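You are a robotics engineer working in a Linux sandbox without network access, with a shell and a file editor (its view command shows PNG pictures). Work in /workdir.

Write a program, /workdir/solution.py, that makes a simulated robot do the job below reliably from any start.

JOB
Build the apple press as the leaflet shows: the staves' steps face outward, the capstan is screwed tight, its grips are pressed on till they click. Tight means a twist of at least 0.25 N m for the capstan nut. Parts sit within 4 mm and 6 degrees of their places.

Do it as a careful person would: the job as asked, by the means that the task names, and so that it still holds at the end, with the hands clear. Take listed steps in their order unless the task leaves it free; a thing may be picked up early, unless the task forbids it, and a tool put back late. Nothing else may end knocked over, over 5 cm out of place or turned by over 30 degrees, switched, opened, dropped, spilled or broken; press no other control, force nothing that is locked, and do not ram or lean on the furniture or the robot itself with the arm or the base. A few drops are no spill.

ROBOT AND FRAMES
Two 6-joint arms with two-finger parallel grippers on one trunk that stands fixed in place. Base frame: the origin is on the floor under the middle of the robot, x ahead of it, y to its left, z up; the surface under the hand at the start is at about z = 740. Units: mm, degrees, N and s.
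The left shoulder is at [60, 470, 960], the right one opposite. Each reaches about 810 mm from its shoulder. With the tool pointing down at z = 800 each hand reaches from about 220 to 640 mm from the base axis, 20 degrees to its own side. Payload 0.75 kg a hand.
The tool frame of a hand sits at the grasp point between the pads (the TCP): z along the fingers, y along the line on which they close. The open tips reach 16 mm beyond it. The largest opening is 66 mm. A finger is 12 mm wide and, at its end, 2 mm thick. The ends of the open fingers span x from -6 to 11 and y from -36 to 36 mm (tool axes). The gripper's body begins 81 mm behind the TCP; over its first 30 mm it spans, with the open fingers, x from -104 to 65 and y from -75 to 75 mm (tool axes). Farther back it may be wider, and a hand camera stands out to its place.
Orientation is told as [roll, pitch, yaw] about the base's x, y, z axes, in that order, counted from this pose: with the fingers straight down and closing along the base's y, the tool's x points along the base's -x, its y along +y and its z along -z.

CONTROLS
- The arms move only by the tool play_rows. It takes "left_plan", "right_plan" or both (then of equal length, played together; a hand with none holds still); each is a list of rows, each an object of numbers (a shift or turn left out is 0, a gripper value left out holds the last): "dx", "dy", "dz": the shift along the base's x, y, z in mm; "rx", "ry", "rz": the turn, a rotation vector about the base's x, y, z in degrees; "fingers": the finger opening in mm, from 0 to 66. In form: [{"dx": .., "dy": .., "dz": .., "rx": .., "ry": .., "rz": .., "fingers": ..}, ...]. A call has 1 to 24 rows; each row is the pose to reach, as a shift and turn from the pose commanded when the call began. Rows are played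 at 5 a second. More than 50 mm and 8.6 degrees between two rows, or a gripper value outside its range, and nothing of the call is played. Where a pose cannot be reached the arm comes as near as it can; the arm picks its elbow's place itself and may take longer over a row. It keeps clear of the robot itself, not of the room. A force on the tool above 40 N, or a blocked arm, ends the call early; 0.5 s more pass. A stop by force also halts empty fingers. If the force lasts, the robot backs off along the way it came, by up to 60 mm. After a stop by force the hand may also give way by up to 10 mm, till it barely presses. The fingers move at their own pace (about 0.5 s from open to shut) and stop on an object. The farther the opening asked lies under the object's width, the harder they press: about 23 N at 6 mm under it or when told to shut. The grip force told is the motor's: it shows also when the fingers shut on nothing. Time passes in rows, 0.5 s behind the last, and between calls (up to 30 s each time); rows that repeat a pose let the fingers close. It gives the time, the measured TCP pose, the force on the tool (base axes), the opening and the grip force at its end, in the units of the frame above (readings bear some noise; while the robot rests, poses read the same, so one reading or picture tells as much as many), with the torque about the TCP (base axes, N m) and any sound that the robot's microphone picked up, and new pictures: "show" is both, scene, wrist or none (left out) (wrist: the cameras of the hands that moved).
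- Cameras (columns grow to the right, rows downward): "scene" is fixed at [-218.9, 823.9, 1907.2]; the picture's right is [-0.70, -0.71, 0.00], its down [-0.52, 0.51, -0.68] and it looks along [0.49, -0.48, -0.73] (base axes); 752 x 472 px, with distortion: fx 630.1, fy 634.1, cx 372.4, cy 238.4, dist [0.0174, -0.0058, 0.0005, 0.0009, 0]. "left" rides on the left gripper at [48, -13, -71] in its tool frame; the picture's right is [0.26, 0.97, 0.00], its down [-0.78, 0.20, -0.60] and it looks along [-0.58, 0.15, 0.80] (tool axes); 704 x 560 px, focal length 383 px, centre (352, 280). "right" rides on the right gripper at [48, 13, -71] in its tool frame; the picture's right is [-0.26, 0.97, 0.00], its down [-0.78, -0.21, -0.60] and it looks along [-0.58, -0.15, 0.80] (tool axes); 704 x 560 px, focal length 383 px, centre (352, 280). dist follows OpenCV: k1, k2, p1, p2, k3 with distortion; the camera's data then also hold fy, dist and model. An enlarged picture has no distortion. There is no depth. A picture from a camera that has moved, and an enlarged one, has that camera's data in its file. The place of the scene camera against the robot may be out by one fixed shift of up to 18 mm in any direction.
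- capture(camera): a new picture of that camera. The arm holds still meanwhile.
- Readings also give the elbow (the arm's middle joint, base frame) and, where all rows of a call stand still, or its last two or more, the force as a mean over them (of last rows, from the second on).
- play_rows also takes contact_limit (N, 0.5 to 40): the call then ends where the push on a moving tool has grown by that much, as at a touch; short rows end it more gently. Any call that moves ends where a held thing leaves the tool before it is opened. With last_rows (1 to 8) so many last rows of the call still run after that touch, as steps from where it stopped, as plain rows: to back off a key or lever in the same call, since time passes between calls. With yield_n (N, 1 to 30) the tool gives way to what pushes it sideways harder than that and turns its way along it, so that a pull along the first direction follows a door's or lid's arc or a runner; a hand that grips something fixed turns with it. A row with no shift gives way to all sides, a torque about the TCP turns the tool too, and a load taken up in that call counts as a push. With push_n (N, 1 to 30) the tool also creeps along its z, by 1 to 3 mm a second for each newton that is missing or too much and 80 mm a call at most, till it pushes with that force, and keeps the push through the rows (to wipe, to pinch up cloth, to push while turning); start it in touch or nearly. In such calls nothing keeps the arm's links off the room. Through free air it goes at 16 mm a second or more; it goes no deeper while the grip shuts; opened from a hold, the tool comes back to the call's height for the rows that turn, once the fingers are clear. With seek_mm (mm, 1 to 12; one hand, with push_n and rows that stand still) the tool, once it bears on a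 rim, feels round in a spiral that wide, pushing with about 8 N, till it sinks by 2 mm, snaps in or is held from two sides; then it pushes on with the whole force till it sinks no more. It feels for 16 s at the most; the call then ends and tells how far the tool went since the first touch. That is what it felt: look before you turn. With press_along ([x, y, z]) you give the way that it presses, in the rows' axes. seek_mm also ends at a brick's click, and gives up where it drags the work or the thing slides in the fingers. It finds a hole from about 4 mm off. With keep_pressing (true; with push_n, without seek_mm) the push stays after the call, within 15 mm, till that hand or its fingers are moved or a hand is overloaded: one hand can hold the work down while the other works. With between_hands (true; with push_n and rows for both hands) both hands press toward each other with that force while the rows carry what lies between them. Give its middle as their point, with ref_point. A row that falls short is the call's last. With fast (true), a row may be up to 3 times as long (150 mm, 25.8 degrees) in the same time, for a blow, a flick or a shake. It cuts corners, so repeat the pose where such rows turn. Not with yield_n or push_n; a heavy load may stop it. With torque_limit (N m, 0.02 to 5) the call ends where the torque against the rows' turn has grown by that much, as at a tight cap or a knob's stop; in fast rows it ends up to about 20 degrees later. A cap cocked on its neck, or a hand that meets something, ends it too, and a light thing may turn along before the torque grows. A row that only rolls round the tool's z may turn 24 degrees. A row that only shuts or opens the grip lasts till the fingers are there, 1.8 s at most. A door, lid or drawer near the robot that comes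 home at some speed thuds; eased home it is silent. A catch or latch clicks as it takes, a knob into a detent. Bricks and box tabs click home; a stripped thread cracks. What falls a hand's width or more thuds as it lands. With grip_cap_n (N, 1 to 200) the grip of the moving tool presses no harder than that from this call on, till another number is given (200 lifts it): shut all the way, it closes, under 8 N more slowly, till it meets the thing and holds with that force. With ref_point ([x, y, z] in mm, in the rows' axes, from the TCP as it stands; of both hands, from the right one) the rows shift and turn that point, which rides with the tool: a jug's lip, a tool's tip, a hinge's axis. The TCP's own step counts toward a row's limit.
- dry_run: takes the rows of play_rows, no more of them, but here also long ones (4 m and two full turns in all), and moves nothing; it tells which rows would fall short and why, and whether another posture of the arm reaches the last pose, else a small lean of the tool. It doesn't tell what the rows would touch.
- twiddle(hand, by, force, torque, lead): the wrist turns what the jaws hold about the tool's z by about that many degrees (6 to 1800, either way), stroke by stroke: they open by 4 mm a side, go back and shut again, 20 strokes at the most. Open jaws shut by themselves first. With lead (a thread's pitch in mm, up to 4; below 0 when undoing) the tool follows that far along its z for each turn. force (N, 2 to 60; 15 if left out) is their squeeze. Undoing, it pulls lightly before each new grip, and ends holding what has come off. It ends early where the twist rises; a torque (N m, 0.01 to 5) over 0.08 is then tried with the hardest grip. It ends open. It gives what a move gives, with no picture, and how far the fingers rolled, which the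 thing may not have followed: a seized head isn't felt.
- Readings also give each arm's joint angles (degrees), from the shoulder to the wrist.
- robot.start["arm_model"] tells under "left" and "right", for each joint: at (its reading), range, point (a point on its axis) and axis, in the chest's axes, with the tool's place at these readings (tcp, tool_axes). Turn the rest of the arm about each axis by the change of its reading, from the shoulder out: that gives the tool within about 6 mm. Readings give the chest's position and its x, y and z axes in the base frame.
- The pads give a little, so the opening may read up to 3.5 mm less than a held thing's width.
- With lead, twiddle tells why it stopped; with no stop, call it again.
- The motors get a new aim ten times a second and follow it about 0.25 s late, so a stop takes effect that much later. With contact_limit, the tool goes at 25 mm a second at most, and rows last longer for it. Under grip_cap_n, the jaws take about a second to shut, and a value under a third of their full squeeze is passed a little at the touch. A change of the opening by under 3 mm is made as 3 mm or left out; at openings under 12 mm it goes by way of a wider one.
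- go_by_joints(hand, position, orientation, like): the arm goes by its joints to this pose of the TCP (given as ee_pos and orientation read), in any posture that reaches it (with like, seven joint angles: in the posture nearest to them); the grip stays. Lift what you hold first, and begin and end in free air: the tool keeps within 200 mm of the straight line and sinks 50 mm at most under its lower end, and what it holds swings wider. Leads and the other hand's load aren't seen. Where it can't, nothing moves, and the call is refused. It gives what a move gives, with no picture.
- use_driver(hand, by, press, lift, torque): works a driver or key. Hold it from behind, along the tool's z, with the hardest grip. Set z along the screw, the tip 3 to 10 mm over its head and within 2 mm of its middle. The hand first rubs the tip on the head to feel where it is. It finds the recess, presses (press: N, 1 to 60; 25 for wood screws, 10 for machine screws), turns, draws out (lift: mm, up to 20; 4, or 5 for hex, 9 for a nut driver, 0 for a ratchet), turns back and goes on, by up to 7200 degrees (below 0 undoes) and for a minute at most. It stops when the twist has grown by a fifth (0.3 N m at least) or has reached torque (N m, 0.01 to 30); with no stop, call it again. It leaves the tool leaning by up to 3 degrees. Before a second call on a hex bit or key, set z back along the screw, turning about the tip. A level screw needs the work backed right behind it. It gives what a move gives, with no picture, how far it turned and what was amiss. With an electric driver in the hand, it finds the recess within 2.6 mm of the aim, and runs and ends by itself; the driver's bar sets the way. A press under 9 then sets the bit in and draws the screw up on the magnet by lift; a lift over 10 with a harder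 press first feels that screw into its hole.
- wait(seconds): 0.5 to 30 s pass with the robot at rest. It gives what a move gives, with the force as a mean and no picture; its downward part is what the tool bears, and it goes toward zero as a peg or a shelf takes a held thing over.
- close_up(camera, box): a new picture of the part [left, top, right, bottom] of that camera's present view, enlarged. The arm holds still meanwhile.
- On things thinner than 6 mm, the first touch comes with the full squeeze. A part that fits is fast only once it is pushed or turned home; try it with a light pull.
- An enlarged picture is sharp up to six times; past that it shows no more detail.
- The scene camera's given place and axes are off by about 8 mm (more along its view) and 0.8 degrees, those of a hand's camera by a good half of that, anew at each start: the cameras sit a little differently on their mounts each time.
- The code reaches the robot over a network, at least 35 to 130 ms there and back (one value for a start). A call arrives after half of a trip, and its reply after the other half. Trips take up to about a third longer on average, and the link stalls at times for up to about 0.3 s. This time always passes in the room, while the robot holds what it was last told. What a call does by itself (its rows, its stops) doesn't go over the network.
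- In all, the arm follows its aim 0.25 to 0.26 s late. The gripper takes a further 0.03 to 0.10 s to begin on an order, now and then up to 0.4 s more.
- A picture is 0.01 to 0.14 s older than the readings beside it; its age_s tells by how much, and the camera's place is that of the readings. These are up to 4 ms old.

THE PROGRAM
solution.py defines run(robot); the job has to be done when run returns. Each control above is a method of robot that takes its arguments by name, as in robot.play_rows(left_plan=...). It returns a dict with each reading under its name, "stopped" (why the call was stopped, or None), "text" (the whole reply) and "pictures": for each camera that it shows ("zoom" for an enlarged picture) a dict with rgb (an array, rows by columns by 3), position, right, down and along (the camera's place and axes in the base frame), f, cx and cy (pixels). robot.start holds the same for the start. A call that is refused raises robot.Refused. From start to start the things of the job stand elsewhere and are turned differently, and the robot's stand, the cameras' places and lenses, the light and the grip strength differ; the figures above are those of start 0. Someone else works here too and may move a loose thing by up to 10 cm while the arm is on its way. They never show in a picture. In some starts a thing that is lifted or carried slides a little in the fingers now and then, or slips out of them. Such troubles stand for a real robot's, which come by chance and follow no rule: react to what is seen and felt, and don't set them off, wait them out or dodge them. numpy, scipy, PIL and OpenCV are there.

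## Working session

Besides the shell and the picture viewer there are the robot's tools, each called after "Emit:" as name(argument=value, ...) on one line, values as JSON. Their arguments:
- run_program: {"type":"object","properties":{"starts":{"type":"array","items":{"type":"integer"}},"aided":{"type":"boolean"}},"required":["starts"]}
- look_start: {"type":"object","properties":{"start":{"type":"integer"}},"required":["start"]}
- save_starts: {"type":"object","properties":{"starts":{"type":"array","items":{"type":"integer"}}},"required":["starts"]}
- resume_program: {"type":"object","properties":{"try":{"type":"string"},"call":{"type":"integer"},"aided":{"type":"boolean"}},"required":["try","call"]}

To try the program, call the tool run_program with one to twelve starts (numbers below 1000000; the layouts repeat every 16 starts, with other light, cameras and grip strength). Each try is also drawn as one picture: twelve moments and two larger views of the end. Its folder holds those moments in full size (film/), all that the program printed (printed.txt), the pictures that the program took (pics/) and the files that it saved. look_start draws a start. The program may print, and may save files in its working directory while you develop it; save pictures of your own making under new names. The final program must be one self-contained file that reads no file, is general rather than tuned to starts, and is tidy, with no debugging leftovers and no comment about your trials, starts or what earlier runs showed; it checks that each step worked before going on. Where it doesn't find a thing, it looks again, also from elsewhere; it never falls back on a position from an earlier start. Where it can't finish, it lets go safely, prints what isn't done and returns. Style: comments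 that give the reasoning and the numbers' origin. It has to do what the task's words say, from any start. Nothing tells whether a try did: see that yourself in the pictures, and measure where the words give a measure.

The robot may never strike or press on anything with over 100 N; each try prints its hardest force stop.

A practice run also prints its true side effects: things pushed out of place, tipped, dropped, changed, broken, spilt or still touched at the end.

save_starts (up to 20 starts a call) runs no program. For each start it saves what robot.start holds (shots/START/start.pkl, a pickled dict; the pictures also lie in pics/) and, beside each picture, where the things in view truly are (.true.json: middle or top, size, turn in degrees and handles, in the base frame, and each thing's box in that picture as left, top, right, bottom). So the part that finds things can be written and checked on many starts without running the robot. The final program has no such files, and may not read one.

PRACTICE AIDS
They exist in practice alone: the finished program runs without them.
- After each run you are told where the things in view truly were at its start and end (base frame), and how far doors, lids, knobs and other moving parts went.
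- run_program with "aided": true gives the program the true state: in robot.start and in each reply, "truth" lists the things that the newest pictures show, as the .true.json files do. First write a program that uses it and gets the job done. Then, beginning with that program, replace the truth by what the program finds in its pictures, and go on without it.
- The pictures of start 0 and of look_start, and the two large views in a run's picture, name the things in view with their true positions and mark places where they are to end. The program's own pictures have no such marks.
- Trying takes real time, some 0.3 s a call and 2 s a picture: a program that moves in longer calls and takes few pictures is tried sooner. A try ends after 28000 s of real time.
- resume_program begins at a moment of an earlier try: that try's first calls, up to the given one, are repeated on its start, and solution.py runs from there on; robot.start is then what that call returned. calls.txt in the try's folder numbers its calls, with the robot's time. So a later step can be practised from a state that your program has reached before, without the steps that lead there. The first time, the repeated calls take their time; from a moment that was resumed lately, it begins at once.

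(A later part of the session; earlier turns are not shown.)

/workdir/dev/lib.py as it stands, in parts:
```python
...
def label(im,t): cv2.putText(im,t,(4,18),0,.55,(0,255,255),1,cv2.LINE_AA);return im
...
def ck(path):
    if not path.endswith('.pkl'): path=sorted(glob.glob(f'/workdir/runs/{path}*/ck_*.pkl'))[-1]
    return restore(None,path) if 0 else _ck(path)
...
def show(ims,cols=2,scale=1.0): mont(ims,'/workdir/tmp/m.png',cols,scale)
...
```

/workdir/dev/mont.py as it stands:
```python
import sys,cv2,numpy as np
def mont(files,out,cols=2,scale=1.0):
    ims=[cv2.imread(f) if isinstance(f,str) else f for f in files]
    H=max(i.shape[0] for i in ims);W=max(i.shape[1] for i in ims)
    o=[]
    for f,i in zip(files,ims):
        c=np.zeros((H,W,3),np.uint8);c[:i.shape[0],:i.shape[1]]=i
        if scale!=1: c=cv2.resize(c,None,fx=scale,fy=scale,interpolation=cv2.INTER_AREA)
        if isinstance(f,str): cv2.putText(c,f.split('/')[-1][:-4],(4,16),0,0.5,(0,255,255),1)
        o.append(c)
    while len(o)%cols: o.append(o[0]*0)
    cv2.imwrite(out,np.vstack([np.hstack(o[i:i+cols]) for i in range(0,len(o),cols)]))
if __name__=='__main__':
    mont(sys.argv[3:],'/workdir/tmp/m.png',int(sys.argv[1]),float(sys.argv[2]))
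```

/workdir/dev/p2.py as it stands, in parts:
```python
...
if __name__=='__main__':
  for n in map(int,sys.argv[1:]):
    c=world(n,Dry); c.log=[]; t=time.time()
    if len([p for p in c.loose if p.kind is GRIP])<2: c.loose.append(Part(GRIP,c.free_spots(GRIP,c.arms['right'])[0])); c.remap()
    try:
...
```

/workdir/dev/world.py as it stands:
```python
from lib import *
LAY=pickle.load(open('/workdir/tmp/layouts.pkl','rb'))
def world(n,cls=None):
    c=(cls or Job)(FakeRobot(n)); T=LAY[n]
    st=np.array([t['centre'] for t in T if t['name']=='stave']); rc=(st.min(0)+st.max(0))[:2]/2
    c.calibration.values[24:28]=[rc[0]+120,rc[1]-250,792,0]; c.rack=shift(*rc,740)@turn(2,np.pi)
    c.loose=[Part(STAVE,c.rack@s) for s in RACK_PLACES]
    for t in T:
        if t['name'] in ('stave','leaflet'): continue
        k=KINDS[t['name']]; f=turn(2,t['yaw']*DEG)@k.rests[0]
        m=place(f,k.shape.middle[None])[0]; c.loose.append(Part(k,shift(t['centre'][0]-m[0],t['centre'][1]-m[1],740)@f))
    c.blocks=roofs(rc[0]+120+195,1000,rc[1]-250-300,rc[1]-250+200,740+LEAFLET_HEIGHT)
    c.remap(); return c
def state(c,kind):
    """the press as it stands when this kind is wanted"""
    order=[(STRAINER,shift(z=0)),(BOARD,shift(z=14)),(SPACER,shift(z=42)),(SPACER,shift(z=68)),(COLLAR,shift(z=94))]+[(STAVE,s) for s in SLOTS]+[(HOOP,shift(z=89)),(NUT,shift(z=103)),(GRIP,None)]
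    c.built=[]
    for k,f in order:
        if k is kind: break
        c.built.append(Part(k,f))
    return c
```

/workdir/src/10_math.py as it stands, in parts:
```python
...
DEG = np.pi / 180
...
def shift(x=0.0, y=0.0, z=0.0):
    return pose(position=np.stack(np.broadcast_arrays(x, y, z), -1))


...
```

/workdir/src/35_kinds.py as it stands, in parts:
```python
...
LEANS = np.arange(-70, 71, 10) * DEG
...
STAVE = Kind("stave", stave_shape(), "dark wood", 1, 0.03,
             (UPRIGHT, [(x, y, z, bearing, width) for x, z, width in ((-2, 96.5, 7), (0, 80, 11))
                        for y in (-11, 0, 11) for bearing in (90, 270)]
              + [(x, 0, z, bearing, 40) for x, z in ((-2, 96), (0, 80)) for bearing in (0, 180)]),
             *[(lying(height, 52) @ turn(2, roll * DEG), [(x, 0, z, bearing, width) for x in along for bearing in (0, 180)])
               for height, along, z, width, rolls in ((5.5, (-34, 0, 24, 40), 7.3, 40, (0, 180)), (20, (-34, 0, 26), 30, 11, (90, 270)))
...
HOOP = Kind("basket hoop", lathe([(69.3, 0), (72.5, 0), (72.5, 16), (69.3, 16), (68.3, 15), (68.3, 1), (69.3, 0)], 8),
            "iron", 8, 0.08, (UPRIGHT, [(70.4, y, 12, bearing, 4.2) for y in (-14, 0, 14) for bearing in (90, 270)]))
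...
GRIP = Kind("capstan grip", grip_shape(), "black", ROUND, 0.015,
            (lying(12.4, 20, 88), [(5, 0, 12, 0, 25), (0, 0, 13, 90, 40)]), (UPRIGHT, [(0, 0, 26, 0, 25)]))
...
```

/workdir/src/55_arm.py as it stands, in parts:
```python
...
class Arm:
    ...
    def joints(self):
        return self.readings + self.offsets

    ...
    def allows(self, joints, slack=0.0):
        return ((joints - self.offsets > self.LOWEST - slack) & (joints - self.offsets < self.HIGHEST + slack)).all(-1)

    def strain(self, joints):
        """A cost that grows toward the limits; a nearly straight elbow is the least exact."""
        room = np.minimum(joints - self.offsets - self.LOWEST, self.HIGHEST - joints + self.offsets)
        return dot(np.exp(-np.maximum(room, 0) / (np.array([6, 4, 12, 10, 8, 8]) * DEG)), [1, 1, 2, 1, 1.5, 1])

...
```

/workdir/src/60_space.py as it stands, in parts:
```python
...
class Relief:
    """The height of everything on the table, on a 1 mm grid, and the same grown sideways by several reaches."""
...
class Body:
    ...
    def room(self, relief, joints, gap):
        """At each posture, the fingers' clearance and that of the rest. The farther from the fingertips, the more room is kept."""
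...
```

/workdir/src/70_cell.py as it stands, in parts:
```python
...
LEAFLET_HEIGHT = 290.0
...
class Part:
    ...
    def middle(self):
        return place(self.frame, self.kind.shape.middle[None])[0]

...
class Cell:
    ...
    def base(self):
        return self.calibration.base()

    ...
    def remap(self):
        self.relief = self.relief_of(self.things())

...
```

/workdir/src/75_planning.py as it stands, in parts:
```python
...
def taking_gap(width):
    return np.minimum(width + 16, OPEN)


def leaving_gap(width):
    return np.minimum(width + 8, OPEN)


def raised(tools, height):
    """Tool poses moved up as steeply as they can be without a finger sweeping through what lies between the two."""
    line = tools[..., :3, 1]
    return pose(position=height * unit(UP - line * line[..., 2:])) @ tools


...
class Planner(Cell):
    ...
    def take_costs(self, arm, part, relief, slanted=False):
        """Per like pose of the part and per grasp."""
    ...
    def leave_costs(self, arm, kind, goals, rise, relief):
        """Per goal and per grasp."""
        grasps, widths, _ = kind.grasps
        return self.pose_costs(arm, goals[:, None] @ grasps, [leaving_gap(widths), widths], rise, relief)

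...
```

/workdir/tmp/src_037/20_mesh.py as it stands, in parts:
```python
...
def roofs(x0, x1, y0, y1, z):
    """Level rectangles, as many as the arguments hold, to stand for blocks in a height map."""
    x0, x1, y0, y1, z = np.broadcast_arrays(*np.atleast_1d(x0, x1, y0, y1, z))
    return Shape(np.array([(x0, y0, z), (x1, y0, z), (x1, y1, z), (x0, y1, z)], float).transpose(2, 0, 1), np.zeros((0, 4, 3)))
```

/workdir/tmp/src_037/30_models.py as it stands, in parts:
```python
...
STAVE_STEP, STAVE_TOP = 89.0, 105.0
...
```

```bash
cd /workdir; cat dev/lib.py src/45_search*; for d in runs/03[4-7]*; do echo $d $(ls $d | grep ck_ | wc -l) $(ls $d | grep ck_ | head -1) $(ls $d | grep ck_ | tail -1); done; du -sh runs; df -h /workdir | tail -1
```

```text
import sys,glob,pickle,time
sys.path.insert(0,'/workdir/dev')
for _f in sorted(glob.glob('/workdir/src/*.py')): exec(compile(open(_f).read(),_f,'exec'))
from mont import mont
np.set_printoptions(precision=2,suppress=True,linewidth=200)
def canvas(p,s=1,gamma=.7):
    im=(255*(p.image.rgb[...,::-1]/255.)**gamma).astype(np.uint8)
    return cv2.resize(im,None,fx=s,fy=s,interpolation=cv2.INTER_CUBIC)
def dots(im,uv,col,s=1,r=.9):
    for u,v in (uv+.5)*s-.5:
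        if abs(u)<5000 and abs(v)<5000: cv2.circle(im,(int(u*16),int(v*16)),int(r*16),col,-1,cv2.LINE_AA,4)
    return im
def overlay(p,shape,T,im=None,s=1,lit=False,col=None,r=1.1):
    if im is None: im=canvas(p,s)
    o=Outline(p,shape,T,lit)
    if len(o.points):
        uv=o.project(T)[1];g,w,_,px=o.match(T,.6);ok=(w>.2)&(abs(g)<1.5*np.hypot(.5*px,.15))
        dots(im,uv[ok],col or (0,255,0),s,r);dots(im,uv[~ok],col or (255,0,255),s,r)
    return im
def label(im,t): cv2.putText(im,t,(4,18),0,.55,(0,255,255),1,cv2.LINE_AA);return im
def crop(im,uv,pad=25,size=470):
    lo=uv.min(0)-pad;hi=uv.max(0)+pad;c=(lo+hi)/2;h=max(hi-lo)/2;k=size/(2*h)
    return cv2.warpAffine(im,np.array([[k,0,size/2-k*c[0]],[0,k,size/2-k*c[1]]]),(size,size),flags=cv2.INTER_CUBIC)
class FakeRobot:
    def __init__(s,n): s.start=pickle.load(open(f'/workdir/shots/{n%16}/start.pkl','rb'))
def unpack(shots): return [(h,{**d,'rgb':cv2.imdecode(d['rgb'],1)},*r) for h,d,*r in shots]
def load(run,cls=None):
    D=pickle.load(open(f'/workdir/runs/{run}/data.pkl','rb'));c=(cls or Cell)(FakeRobot(int(run.split('start')[1])))
    c.calibration.values=D['cal'];c.shots=unpack(D['shots']);return c,D
U=np.array([1,1,1,DEG,DEG,DEG])

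exec(compile(open('/workdir/dev/hook.py').read(),'hook','exec'))
def ck(path):
    if not path.endswith('.pkl'): path=sorted(glob.glob(f'/workdir/runs/{path}*/ck_*.pkl'))[-1]
    return restore(None,path) if 0 else _ck(path)
def _ck(path):
    c=undump(path);c.bodies={h:Body(a) for h,a in c.arms.items()}
    if hasattr(c,'remap'): c.remap()
    return c
def show(ims,cols=2,scale=1.0): mont(ims,'/workdir/tmp/m.png',cols,scale)
class Plot:
    def __init__(s,x0,x1,y0,y1,size=480,title=''):
        s.b=(x0,x1,y0,y1);s.n=size;s.im=np.full((size,size,3),255,np.uint8)
        def ticks(a,b):
            st=10**np.floor(np.log10((b-a)/4)); st*=5 if (b-a)/st>20 else 2 if (b-a)/st>10 else 1
            return np.arange(np.ceil(a/st)*st,b,st)
        for x in ticks(x0,x1): cv2.line(s.im,s.px(x,y0),s.px(x,y1),(220,)*3); cv2.putText(s.im,'%g'%x,(s.px(x,y0)[0],size-4),0,.33,(0,0,0))
        for y in ticks(y0,y1): cv2.line(s.im,s.px(x0,y),s.px(x1,y),(220,)*3); cv2.putText(s.im,'%g'%y,(2,s.px(x0,y)[1]),0,.33,(0,0,0))
        cv2.putText(s.im,title,(40,14),0,.45,(0,0,0))
    def px(s,x,y): return (int((x-s.b[0])/(s.b[1]-s.b[0])*s.n),int((s.b[3]-y)/(s.b[3]-s.b[2])*s.n))
    def dot(s,x,y,col=(0,0,0),r=2): cv2.circle(s.im,s.px(x,y),r,col,-1,cv2.LINE_AA)
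import json
def pics(run,c,lo=0,hi=1e9,gap=66):
    out=[]
    for f in sorted(glob.glob(f'/workdir/runs/{run}/pics/*.json')):
        n,h=f.split('/')[-1][:-5].split('_')[:2]
        if h not in HANDS or not lo<=int(n)<=hi or f.endswith('true.json'): continue
        d=json.load(open(f)); d['rgb']=cv2.imread(f[:-4]+'png')[...,::-1].copy(); out.append((int(n),c.picture(h,d,gap)))
    return out


# ---------------------------------------------------------------- finding things by their paint

def level_grid(low, high, height, step=MAP_STEP):
    x, y = np.meshgrid(np.arange(low[0], high[0], step), np.arange(low[1], high[1], step), indexing="ij")
    return np.stack([x, y, np.full(x.shape, height)], -1)


def paint_map(pictures, paint, grid):
    """Per picture and point of a grid, whether it has the paint there, and how good its view is."""
    painted, view = np.zeros((2, len(pictures)) + grid.shape[:2], np.float32)
    for k, picture in enumerate(pictures):
        pixels, rays = picture.project(grid), picture.eye - grid
        view[k] = sample(picture.clear, pixels) * unit(rays)[..., 2] ** 2 * (400 / norm(rays)) ** 2
        painted[k] = picture.image.painted(paint, pixels)
    return painted, view


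def paint_share(kind, picture, frame, paint=None):
    """The share of a part's visible surface that has a paint, or its own, and the share of its near side that is visible."""
    points = place(frame, kind.points)
    eye = picture.eye
    facing = dot(kind.normals @ frame[:3, :3].T, unit(eye - points))
    points, facing = points[facing > 0.2], facing[facing > 0.2]
    seen = picture.sees(points)
    if not seen.any():
        return 0.0, 0.0
    painted = picture.image.painted(paint or kind.paint, picture.project(points[seen])[None])[0]
    return np.average(painted, weights=facing[seen]), facing[seen].sum() / facing.sum()


def candidates(kind, pictures, low, high, relief, count):
    """The poses on the table, likeliest first, at which the pictures show a patch of a kind's paint and outline."""
    found, table = [], relief.table
    for level, patterns in kind.footprints:
        grid = level_grid(low, high, table + level)
        painted, view = paint_map(pictures, kind.paint, grid)
        evidence = (((2 * painted - 1) * view).sum(0) - 0.02) / (view.sum(0) + 0.05)  # what no picture shows counts against
        scores = np.array([cv2.filter2D(evidence, -1, pattern, borderType=cv2.BORDER_CONSTANT) for _, pattern in patterns])
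        best = scores.max(0) * (relief.height(grid) < table + 200)  # the leaflet has pictures of the parts
        for _ in range(count):
            cell = np.unravel_index(best.argmax(), best.shape)
            found.append((best[cell], shift(*grid[cell][:2], table) @ patterns[scores[:, cell[0], cell[1]].argmax()][0]))
            best[norm(grid - grid[cell]) < max(0.5 * kind.shape.radius, 20)] = 0
    return [frame for score, frame in sorted(found, key=lambda item: -item[0]) if score > 0.4]


def resting_doubt(kind, frame, sideways, yaw):
    """The doubt of a part at rest; an upright round one has no yaw to find."""
    spins, tilt = kind.sides == ROUND and abs(frame[2, 2]) > 0.9, 0.4 if kind.is_level(frame) else 2.0
    return respread(spread(sideways, sideways, 1.5, tilt, tilt, 0.1 if spins else yaw), frame)


def reversed_pose(kind, frame):
    """The same place with the part turned end for end about the vertical."""
    middle = place(frame, kind.shape.middle[None])[0]
    return shift(*middle) @ turn(2, np.pi) @ shift(*-middle) @ frame


def measure(kind, pictures, frame, sideways, yaw, visible=0.4):
    """A resting part's fit in the picture that shows it best, or None if it isn't there.

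    It is tried both ways round where that matters. True parts find over half of their
    edges, chance matches under a third.
    """
    middle = place(frame, kind.shape.middle[None])[0]
    views = [(paint_share(kind, picture, frame)[1], picture) for picture in pictures]
    views = sorted((view for view in views if view[0] > visible), key=lambda view: norm(view[1].eye - middle) / view[0] ** 2)
    guesses = [frame] if kind.sides > 1 and abs(frame[2, 2]) > 0.9 else [frame, reversed_pose(kind, frame)]
    for _, picture in views[:3]:
        fit = max((fit_shape(kind.shape, [picture], guess, resting_doubt(kind, guess, sideways, yaw)) for guess in guesses),
                  key=lambda fit: fit.share)
        if fit.share > 0.47 and paint_share(kind, picture, fit.frame)[0] > 0.45:
            return fit
    return None
runs/034_start0 1 ck_0747.pkl ck_0747.pkl
runs/035_start1 19 ck_0064.pkl ck_0606.pkl
runs/035_start5 15 ck_0065.pkl ck_0299.pkl
runs/035_start8 17 ck_0074.pkl ck_0706.pkl
runs/035_start9 19 ck_0056.pkl ck_0431.pkl
runs/036_start16 1 ck_0062.pkl ck_0062.pkl
runs/036_start17 1 ck_0068.pkl ck_0068.pkl
runs/036_start18 1 ck_0064.pkl ck_0064.pkl
runs/036_start19 1 ck_0063.pkl ck_0063.pkl
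runs/036_start20 1 ck_0067.pkl ck_0067.pkl
runs/036_start21 1 ck_0068.pkl ck_0068.pkl
runs/036_start22 1 ck_0073.pkl ck_0073.pkl
runs/036_start23 1 ck_0069.pkl ck_0069.pkl
runs/037_start24 0
runs/037_start25 16 ck_0067.pkl ck_0419.pkl
runs/037_start26 0
runs/037_start27 5 ck_0061.pkl ck_0152.pkl
runs/037_start28 0
runs/037_start29 0
runs/037_start30 0
runs/037_start31 0
runs/037_start32 18 ck_0059.pkl ck_0449.pkl
runs/037_start33 0
runs/037_start34 7 ck_0062.pkl ck_0390.pkl
runs/037_start35 0
1.6G	runs
/dev/vda        252G  3.2G   78G   4% /
```

```bash
cd /workdir; cat dev/x; python3 - <<'E'
s=open('dev/p2.py').read()
s=s.replace("""  for n in map(int,sys.argv[1:]):
    c=world(n,Dry); c.log=[]; t=time.time()
""","""  for n in sys.argv[1:]:
    if n.isdigit(): c=world(int(n),Dry)
    else: c=ck(sorted(glob.glob('/workdir/runs/%s/ck_*.pkl'%n))[0]); c.__class__=Dry; c.last_seen={}
    c.log=[]; t=time.time()
""")
open('dev/p2.py','w').write(s)
E
(dev/x p2.py 036_start22 035_start8 > /tmp/a.txt 2>&1 &) ; dev/x p2.py 036_start21 ; sleep 20; cat /tmp/a.txt
```

```text
#!/bin/bash
cd /workdir/dev; PYTHONPATH=$PYTHONPATH:/workdir/dev python3 "$@"
036_start22 27s plaR3.0 boaR1.7 bloR0.8 bloR1.4 colR2.6 staL4.0 staL1.3 staR3.9>417,-259 staR0.8 staL6.5>372,-229 staR0.7 staL1.0 staL1.1 staR1.4 staL1.7 hooL8.6>343,179 hooR6.1>529,-342 hooR2.8 nutR0.9 griR2.0 griR3.9>474,-573 griR1.2 
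no hand can get at the capstan grip
035_start8 4s SHOVE>681,-124 FAIL bring the parts within reachTraceback (most recent call last):
  File "/workdir/dev/p2.py", line 31, in <module>
    for name,f in c.steps()[1:]: f()
                                 ~^^
  File "/workdir/src/90_job.py", line 84, in put_hoop
    self.bring(HOOP, shift(z=STAVE_STEP) @ HOOP.likes, STAVE_TOP - STAVE_STEP, 9, partial(self.leave, rise=34))
    ~~~~~~~~~~^^^^^^^^^^^^^^^^^^^^^^^^^^^^^^^^^^^^^^^^^^^^^^^^^^^^^^^^^^^^^^^^^^^^^^^^^^^^^^^^^^^^^^^^^^^^^^^^^
  File "/workdir/src/80_handling.py", line 280, in bring
    self.persist(attempt, f"the {kind.name} couldn't be put in its place")
    ~~~~~~~~~~~~^^^^^^^^^^^^^^^^^^^^^^^^^^^^^^^^^^^^^^^^^^^^^^^^^^^^^^^^^^
  File "/workdir/src/80_handling.py", line 255, in persist
    if result := attempt():
                 ~~~~~~~^^
  File "/workdir/src/80_handling.py", line 271, in attempt
    plan = self.plan(parts, shift(z=rest) @ goals, entry - rest + 18)
  File "/workdir/src/75_planning.py", line 92, in plan
    kind, arms = parts[0].kind, list(self.arms.values())
                 ~~~~~^^^
IndexError: list index out of range
```

```bash
cd /workdir; cat > /tmp/e.py <<'E'
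from lib import *
def top(c,title):
    h=c.relief.layers[:,0].reshape(Relief.SIZE[::-1])/4
    im=cv2.applyColorMap(np.clip(np.sqrt(h/300)*255,0,255).astype(np.uint8),cv2.COLORMAP_JET)
    im=im[200:1500,:750][::-1].copy(); im=cv2.resize(im,None,fx=.5,fy=.5,interpolation=cv2.INTER_AREA)
    return label(im,title)
ims=[]
for r in ('036_start21','035_start8','036_start22','037_start25'):
    c=ck(sorted(glob.glob('/workdir/runs/%s/ck_*.pkl'%r))[0]); print(r,c.base[:3,3].round(),[(p.kind.name,p.middle[:2].round().tolist()) for p in c.loose if p.kind is not STAVE])
    ims.append(top(c,r))
show(ims,4)
E
dev/x /tmp/e.py
```

```text
036_start21 [536.   3. 792.] [('pressing board', [437.0, -495.0]), ('strainer plate', [388.0, -90.0]), ('capstan nut', [563.0, -267.0]), ('spacer block', [362.0, -334.0]), ('spacer block', [607.0, -111.0]), ('thrust collar', [574.0, -493.0]), ('capstan grip', [358.0, -215.0]), ('capstan grip', [624.0, -425.0])]
035_start8 [543. -90. 791.] [('pressing board', [419.0, -437.0]), ('strainer plate', [386.0, -231.0]), ('basket hoop', [608.0, 282.0]), ('capstan nut', [669.0, -563.0]), ('spacer block', [576.0, -245.0]), ('spacer block', [328.0, -406.0]), ('thrust collar', [616.0, -455.0]), ('capstan grip', [564.0, -395.0]), ('capstan grip', [650.0, -156.0])]
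036_start22 [481. -51. 792.] [('pressing board', [484.0, -387.0]), ('strainer plate', [337.0, -222.0]), ('basket hoop', [541.0, 310.0]), ('capstan nut', [597.0, -170.0]), ('spacer block', [490.0, -256.0]), ('spacer block', [353.0, -2.0]), ('thrust collar', [639.0, -303.0]), ('capstan grip', [364.0, -350.0])]
037_start25 [537. 197. 792.] [('pressing board', [439.0, -135.0]), ('strainer plate', [457.0, 13.0]), ('basket hoop', [696.0, 499.0]), ('capstan nut', [672.0, 81.0]), ('spacer block', [636.0, -330.0]), ('spacer block', [394.0, 140.0]), ('thrust collar', [335.0, -173.0]), ('capstan grip', [653.0, -218.0]), ('capstan grip', [597.0, 58.0])]
```

View /workdir/tmp/m.png

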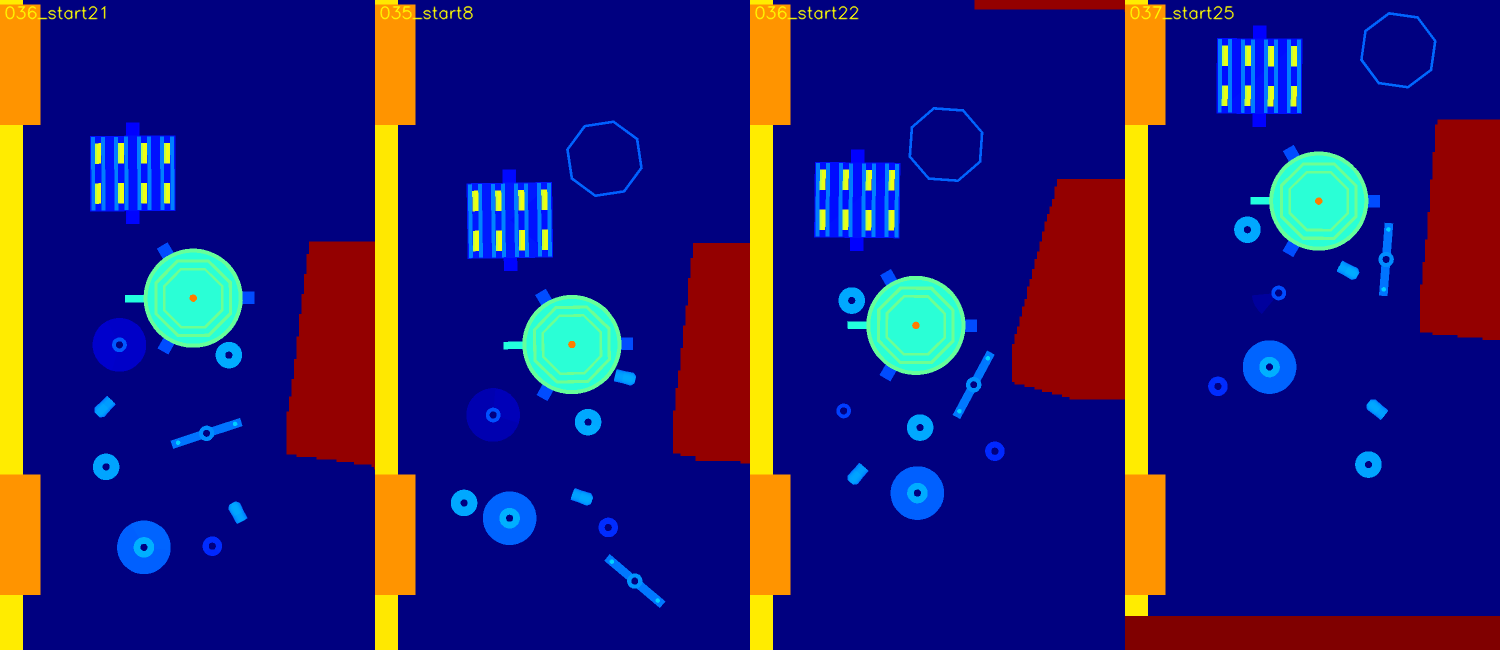

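```bash
cd /workdir; cat > /tmp/e.py <<'E'
from world import *
for n in range(16):
    T=LAY[n]; print(n,[(t['centre'],t.get('size'),t['yaw']) for t in T if t['name']=='leaflet'],[(np.round(t['centre'][:2]).tolist(),round(t['yaw'])) for t in T if t['name']=='capstan grip'])
c=ck(sorted(glob.glob('/workdir/runs/035_start8/ck_*.pkl'))[0]); c.__class__=Job
g=[p for p in c.loose if p.kind is GRIP][1]; print(g.frame)
for arm in c.arms.values():
    grasps,widths,_=GRIP.grasps
    tools=(g.frame@GRIP.likes[:,None]@grasps); W=np.broadcast_to(widths,tools.shape[:2]).ravel(); tools=tools.reshape(-1,4,4)
    ok=(abs(tools[:,2,1])<.2)&(tools[:,2,2]<.3); tools=tools[ok]; W=W[ok]
    q=arm.geometry.joints(tools); al=arm.allows(q)&arm.allows(arm.geometry.joints(raised(tools,50)))
    f,r=c.bodies[arm.hand].room(c.relief,q[al],taking_gap(W[al])) if al.any() else ([],[])
    for k in np.argsort(-np.minimum(f,r))[:8]: print(arm.hand,W[al][k],tools[al][k][:3,2].round(2),tools[al][k][:3,1].round(2),(q[al][k]/DEG).round(),round(f[k],1),round(r[k],1))
E
dev/x /tmp/e.py
```

```text
0 [] [([379.0, -309.0], 144), ([457.0, -21.0], 179)]
1 [] [([553.0, -298.0], 17), ([641.0, -153.0], -102)]
2 [] [([319.0, -333.0], 12)]
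3 [] [([469.0, -173.0], 153), ([309.0, -151.0], 175)]
4 [] [([416.0, -429.0], 59), ([473.0, -427.0], 75)]
5 [] [([355.0, -218.0], 46)]
6 [] [([722.0, -253.0], 148)]
7 [] [([612.0, -78.0], 44)]
8 [] [([641.0, -168.0], 164)]
9 [] [([653.0, -215.0], -35)]
10 [] [([502.0, -370.0], -140)]
11 [] [([485.0, -346.0], 137), ([574.0, -216.0], -82)]
12 [] [([489.0, -238.0], 106)]
13 [] [([734.0, -320.0], 65)]
14 [] [([501.0, 30.0], -149)]
15 [] [([441.0, -236.0], 122)]
[[   0.03    0.23    0.97  630.45]
 [  -0.01    0.97   -0.23 -150.98]
 [  -1.      0.      0.03  750.74]
 [   0.      0.      0.      1.  ]]
right 25 [ 0.63 -0.15 -0.77] [0.23 0.97 0.  ] [ 36.  67.  45. -41.  48.  72.] -41.0 -16.4
right 25 [ 0.75 -0.18 -0.64] [0.23 0.97 0.  ] [ 39.  65.  53. -60.  44.  91.] -47.1 -32.7
right 25 [ 0.84 -0.2  -0.5 ] [0.23 0.97 0.  ] [ 40.  66.  57. -79.  45. 109.] -51.9 -53.7
right 40 [ 0.2   0.8  -0.57] [-0.97  0.24 -0.  ] [ 15.  69.  48.  65.  52. -99.] -59.8 -10.3
right 40 [ 0.18  0.75 -0.64] [-0.97  0.23 -0.  ] [ 16.  69.  45.  57.  53. -92.] -59.8 -1.3
right 40 [ 0.17  0.69 -0.71] [-0.97  0.24 -0.  ] [ 17.  69.  43.  49.  53. -84.] -60.0 6.7
right 40 [ 0.17  0.75 -0.64] [-0.98  0.2  -0.03] [ 16.  69.  46.  57.  53. -95.] -63.7 1.3
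right 40 [ 0.17  0.69 -0.71] [-0.98  0.2  -0.04] [ 17.  68.  44.  50.  53. -89.] -64.0 2.1
```

```bash
cd /workdir; cat > /tmp/e.py <<'E'
from world import *
for n in (5,8,12,6):
  c=state(world(n),HOOP); c.blocks=roofs(c.base[0,3]+195,1000,c.base[1,3]-330,c.base[1,3]+110,740+LEAFLET_HEIGHT); c.remap()
  goals=shift(z=9)@c.base@shift(z=STAVE_STEP)@HOOP.likes
  for arm in c.arms.values():
    grasps,widths,_=HOOP.grasps
    tools=(goals[:,None]@grasps); W=np.broadcast_to(widths,tools.shape[:2]).ravel(); tools=tools.reshape(-1,4,4)
    q=arm.geometry.joints(tools); al=arm.allows(q)&arm.allows(arm.geometry.joints(raised(tools,25)))
    if not al.any(): print(n,arm.hand,'none'); continue
    f,r=c.bodies[arm.hand].room(c.relief,q[al],leaving_gap(W[al]))
    for k in np.argsort(-np.minimum(f,r))[:4]: print(n,arm.hand,(tools[al][k]-c.base)[:3,3].round(),'lean %.0f'%(np.arccos(-tools[al][k][2,2])/DEG),(q[al][k]/DEG).round(),round(f[k],1),round(r[k],1),arm.strain(q[al][k]).round(1))
E
dev/x /tmp/e.py
```

```text
5 left [ 43.  57. 118.] lean 70 [ -36.   39.   88. -152.   18.  156.] 0.6 17.0 1.4
5 left [ 42.  57. 116.] lean 70 [ -36.   39.   88. -153.   18.  -23.] 0.6 4.9 1.2
5 left [ 32.  67. 116.] lean 70 [ -36.   37.   92. -154.   20.  -21.] 0.6 0.9 1.0
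5 left [ 33.  67. 118.] lean 70 [ -36.   37.   92. -154.   20.  159.] 0.6 17.0 1.4
5 right [-57.  43. 118.] lean 70 [  53.   39.   88. -155.   18.  158.] 0.6 17.0 1.6
5 right [-57.  42. 116.] lean 70 [  53.   39.   88. -155.   18.  -21.] 0.6 17.0 1.3
5 right [-67.  32. 116.] lean 70 [  53.   37.   92. -157.   20.  -19.] 0.6 17.0 1.2
5 right [-67.  33. 118.] lean 70 [  53.   37.   92. -156.   20.  161.] 0.6 17.0 1.6
8 left [  4.  70. 118.] lean 70 [-60.  60.  46.  76.  57. -96.] 0.6 13.3 0.8
8 left [  3.  70. 116.] lean 70 [-60.  60.  46.  76.  57.  84.] 0.6 17.0 0.8
8 left [-10.  70. 118.] lean 70 [-61.  58.  50.  77.  57. -99.] 0.6 17.0 0.6
8 left [-11.  70. 116.] lean 70 [-61.  58.  50.  77.  57.  81.] 0.6 17.0 0.5
8 right [-70.  13. 122.] lean 0 [ 43.  46.  46.   0.  88. 133.] 1.0 17.0 0.7
8 right [ -1. -70. 122.] lean 0 [  32.   47.   44.    0.   89. -148.] 1.0 17.0 0.9
8 right [-15. -70. 122.] lean 0 [  33.   43.   51.    0.   86. -147.] 1.0 17.0 0.6
8 right [-13. -70. 122.] lean 0 [33. 44. 50.  0. 86. 33.] 1.0 17.0 0.5
12 left [-49.  51. 122.] lean 0 [-41.  48.  42.   0.  90. -86.] 1.0 17.0 1.0
12 left [-51.  49. 122.] lean 0 [-41.  48.  42.   0.  90.  94.] 1.0 17.0 1.0
12 left [-59.  41. 122.] lean 0 [-42.  48.  42.   0.  90. -87.] 1.0 17.0 1.0
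12 left [-61.  39. 122.] lean 0 [-43.  48.  43.   0.  89.  92.] 1.0 17.0 1.0
12 right [-70.   4. 118.] lean 70 [  40.   47.   71.   88.   46. -110.] 0.6 17.0 0.1
12 right [-70.   3. 116.] lean 70 [40. 47. 71. 89. 46. 69.] 0.6 17.0 0.1
12 right [-67.  32. 116.] lean 70 [  57.   43.   79. -137.   16.  -37.] 0.6 17.0 1.2
12 right [-70. -11. 116.] lean 70 [38. 46. 74. 90. 47. 67.] 0.6 17.0 0.1
6 left [ 70.  11. 116.] lean 70 [-33.  64.  37. -73.  55. -90.] 0.6 17.0 1.8
6 left [ 70.  10. 118.] lean 70 [-33.  64.  36. -73.  55.  90.] 0.6 17.0 1.8
6 left [ 70.  25. 116.] lean 70 [-32.  62.  43. -75.  56. -86.] 0.6 17.0 1.1
6 left [ 70.  24. 118.] lean 70 [-32.  62.  42. -75.  56.  93.] 0.6 17.0 1.1
6 right [-13. -70. 122.] lean 0 [40. 41. 55.  0. 84. 40.] 1.0 17.0 0.3
6 right [-15. -70. 122.] lean 0 [  40.   41.   56.    0.   83. -140.] 1.0 17.0 0.4
6 right [-70.  13. 122.] lean 0 [ 51.  47.  45.   0.  88. 141.] 1.0 17.0 0.8
6 right [-70. -15. 122.] lean 0 [ 49.  40.  56.   0.  83. 139.] 1.0 17.0 0.3
```

```bash
cd /workdir; cat dev/ed.py; cat > /tmp/e.py <<'E'
from world import *
for n in (5,8,12,6):
  c=state(world(n),HOOP); c.blocks=roofs(c.base[0,3]+195,1000,c.base[1,3]-330,c.base[1,3]+110,740+LEAFLET_HEIGHT); c.remap()
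  for rest in (9,11):
    goals=shift(z=rest)@c.base@shift(z=STAVE_STEP)@HOOP.likes
    for arm in c.arms.values():
      L=c.leave_costs(arm,HOOP,goals,25,c.relief).min(0).reshape(-1,len(LEANS))
      h=[p for p in c.loose if p.kind is HOOP][0]
      T=c.take_costs(arm,h,c.relief).min(0).reshape(-1,len(LEANS))
      print(n,rest,arm.hand,'leave',L.min(0).round(1)); 
      if rest==9: print('          take',T.min(0).round(1))
E
dev/x /tmp/e.py
```

```text
import glob
def F(n): return glob.glob('/workdir/src/%s*.py' % n)[0] if n[0].isdigit() else '/workdir/dev/' + n
def sub(n, a, b):
    p = F(n); s = open(p).read(); assert s.count(a) >= 1, (p, a); open(p, 'w').write(s.replace(a, b, 1))
def cut(n, a, b, new):
    """replace from the start of a up to the start of b (b='' -> end of file)"""
    p = F(n); s = open(p).read(); i = s.index(a); j = s.index(b, i + 1) if b else len(s); open(p, 'w').write(s[:i] + new + s[j:])
5 9 left leave [2.9 inf inf inf inf inf inf inf inf inf inf inf inf inf 2.9]
          take [inf inf 0.7 0.6 0.6 0.7 1.5 inf 1.4 0.7 0.7 0.7 1.7 inf inf]
5 9 right leave [2.9 inf inf inf inf inf inf inf inf inf inf inf inf inf 2.9]
          take [inf inf inf inf inf inf inf inf inf inf inf inf inf inf inf]
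5 11 left leave [1.6 1.7 1.8 1.8 1.9 2.5 inf inf inf 2.4 1.9 1.8 1.8 1.7 1.6]
5 11 right leave [1.6 1.7 1.8 1.8 1.9 2.5 inf inf inf 2.4 1.9 1.8 1.8 1.7 1.6]
8 9 left leave [3.  inf inf inf inf inf inf inf inf inf inf inf inf inf 3.1]
          take [inf inf 0.6 0.5 0.5 0.4 0.4 0.4 0.4 0.4 0.5 0.5 1.6 inf inf]
8 9 right leave [2.9 inf inf inf inf inf inf 2.5 inf inf inf inf inf inf 2.9]
          take [inf inf inf inf inf inf inf inf inf inf inf inf inf inf inf]
8 11 left leave [1.7 1.9 2.3 inf inf inf inf inf inf inf inf inf 2.3 1.9 1.8]
8 11 right leave [1.6 1.7 1.7 1.7 1.6 1.5 1.6 1.4 1.6 1.5 1.6 1.7 1.7 1.7 1.6]
12 9 left leave [2.9 inf inf inf inf inf inf 3.7 inf inf inf inf inf inf 2.9]
          take [inf inf 0.6 0.5 0.5 0.4 0.4 0.4 0.4 0.4 0.5 0.5 1.6 inf inf]
12 9 right leave [2.9 inf inf inf inf inf inf inf inf inf inf inf inf inf 2.9]
          take [inf inf inf inf inf inf inf inf inf inf inf inf inf inf inf]
12 11 left leave [1.6 1.7 1.7 1.7 1.7 1.7 2.1 2.7 2.  1.7 1.7 1.7 1.7 1.7 1.6]
12 11 right leave [1.6 1.7 1.9 2.1 3.2 inf inf inf inf inf 3.  2.  1.9 1.7 1.6]
6 9 left leave [2.9 inf inf inf inf inf inf inf inf inf inf inf inf inf 2.9]
          take [inf inf 0.6 0.6 0.5 0.4 0.4 0.4 0.4 0.4 0.5 0.5 1.6 inf inf]
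6 9 right leave [2.9 inf inf inf inf inf inf 2.4 inf inf inf inf inf inf 2.9]
          take [inf inf inf inf inf inf inf inf inf inf inf inf inf inf inf]
6 11 left leave [1.6 1.7 1.8 1.8 1.9 2.7 inf inf inf 2.5 1.9 1.8 1.8 1.7 1.6]
6 11 right leave [1.6 1.7 1.8 1.7 1.6 1.5 1.5 1.3 1.5 1.5 1.6 1.7 1.8 1.7 1.6]
```

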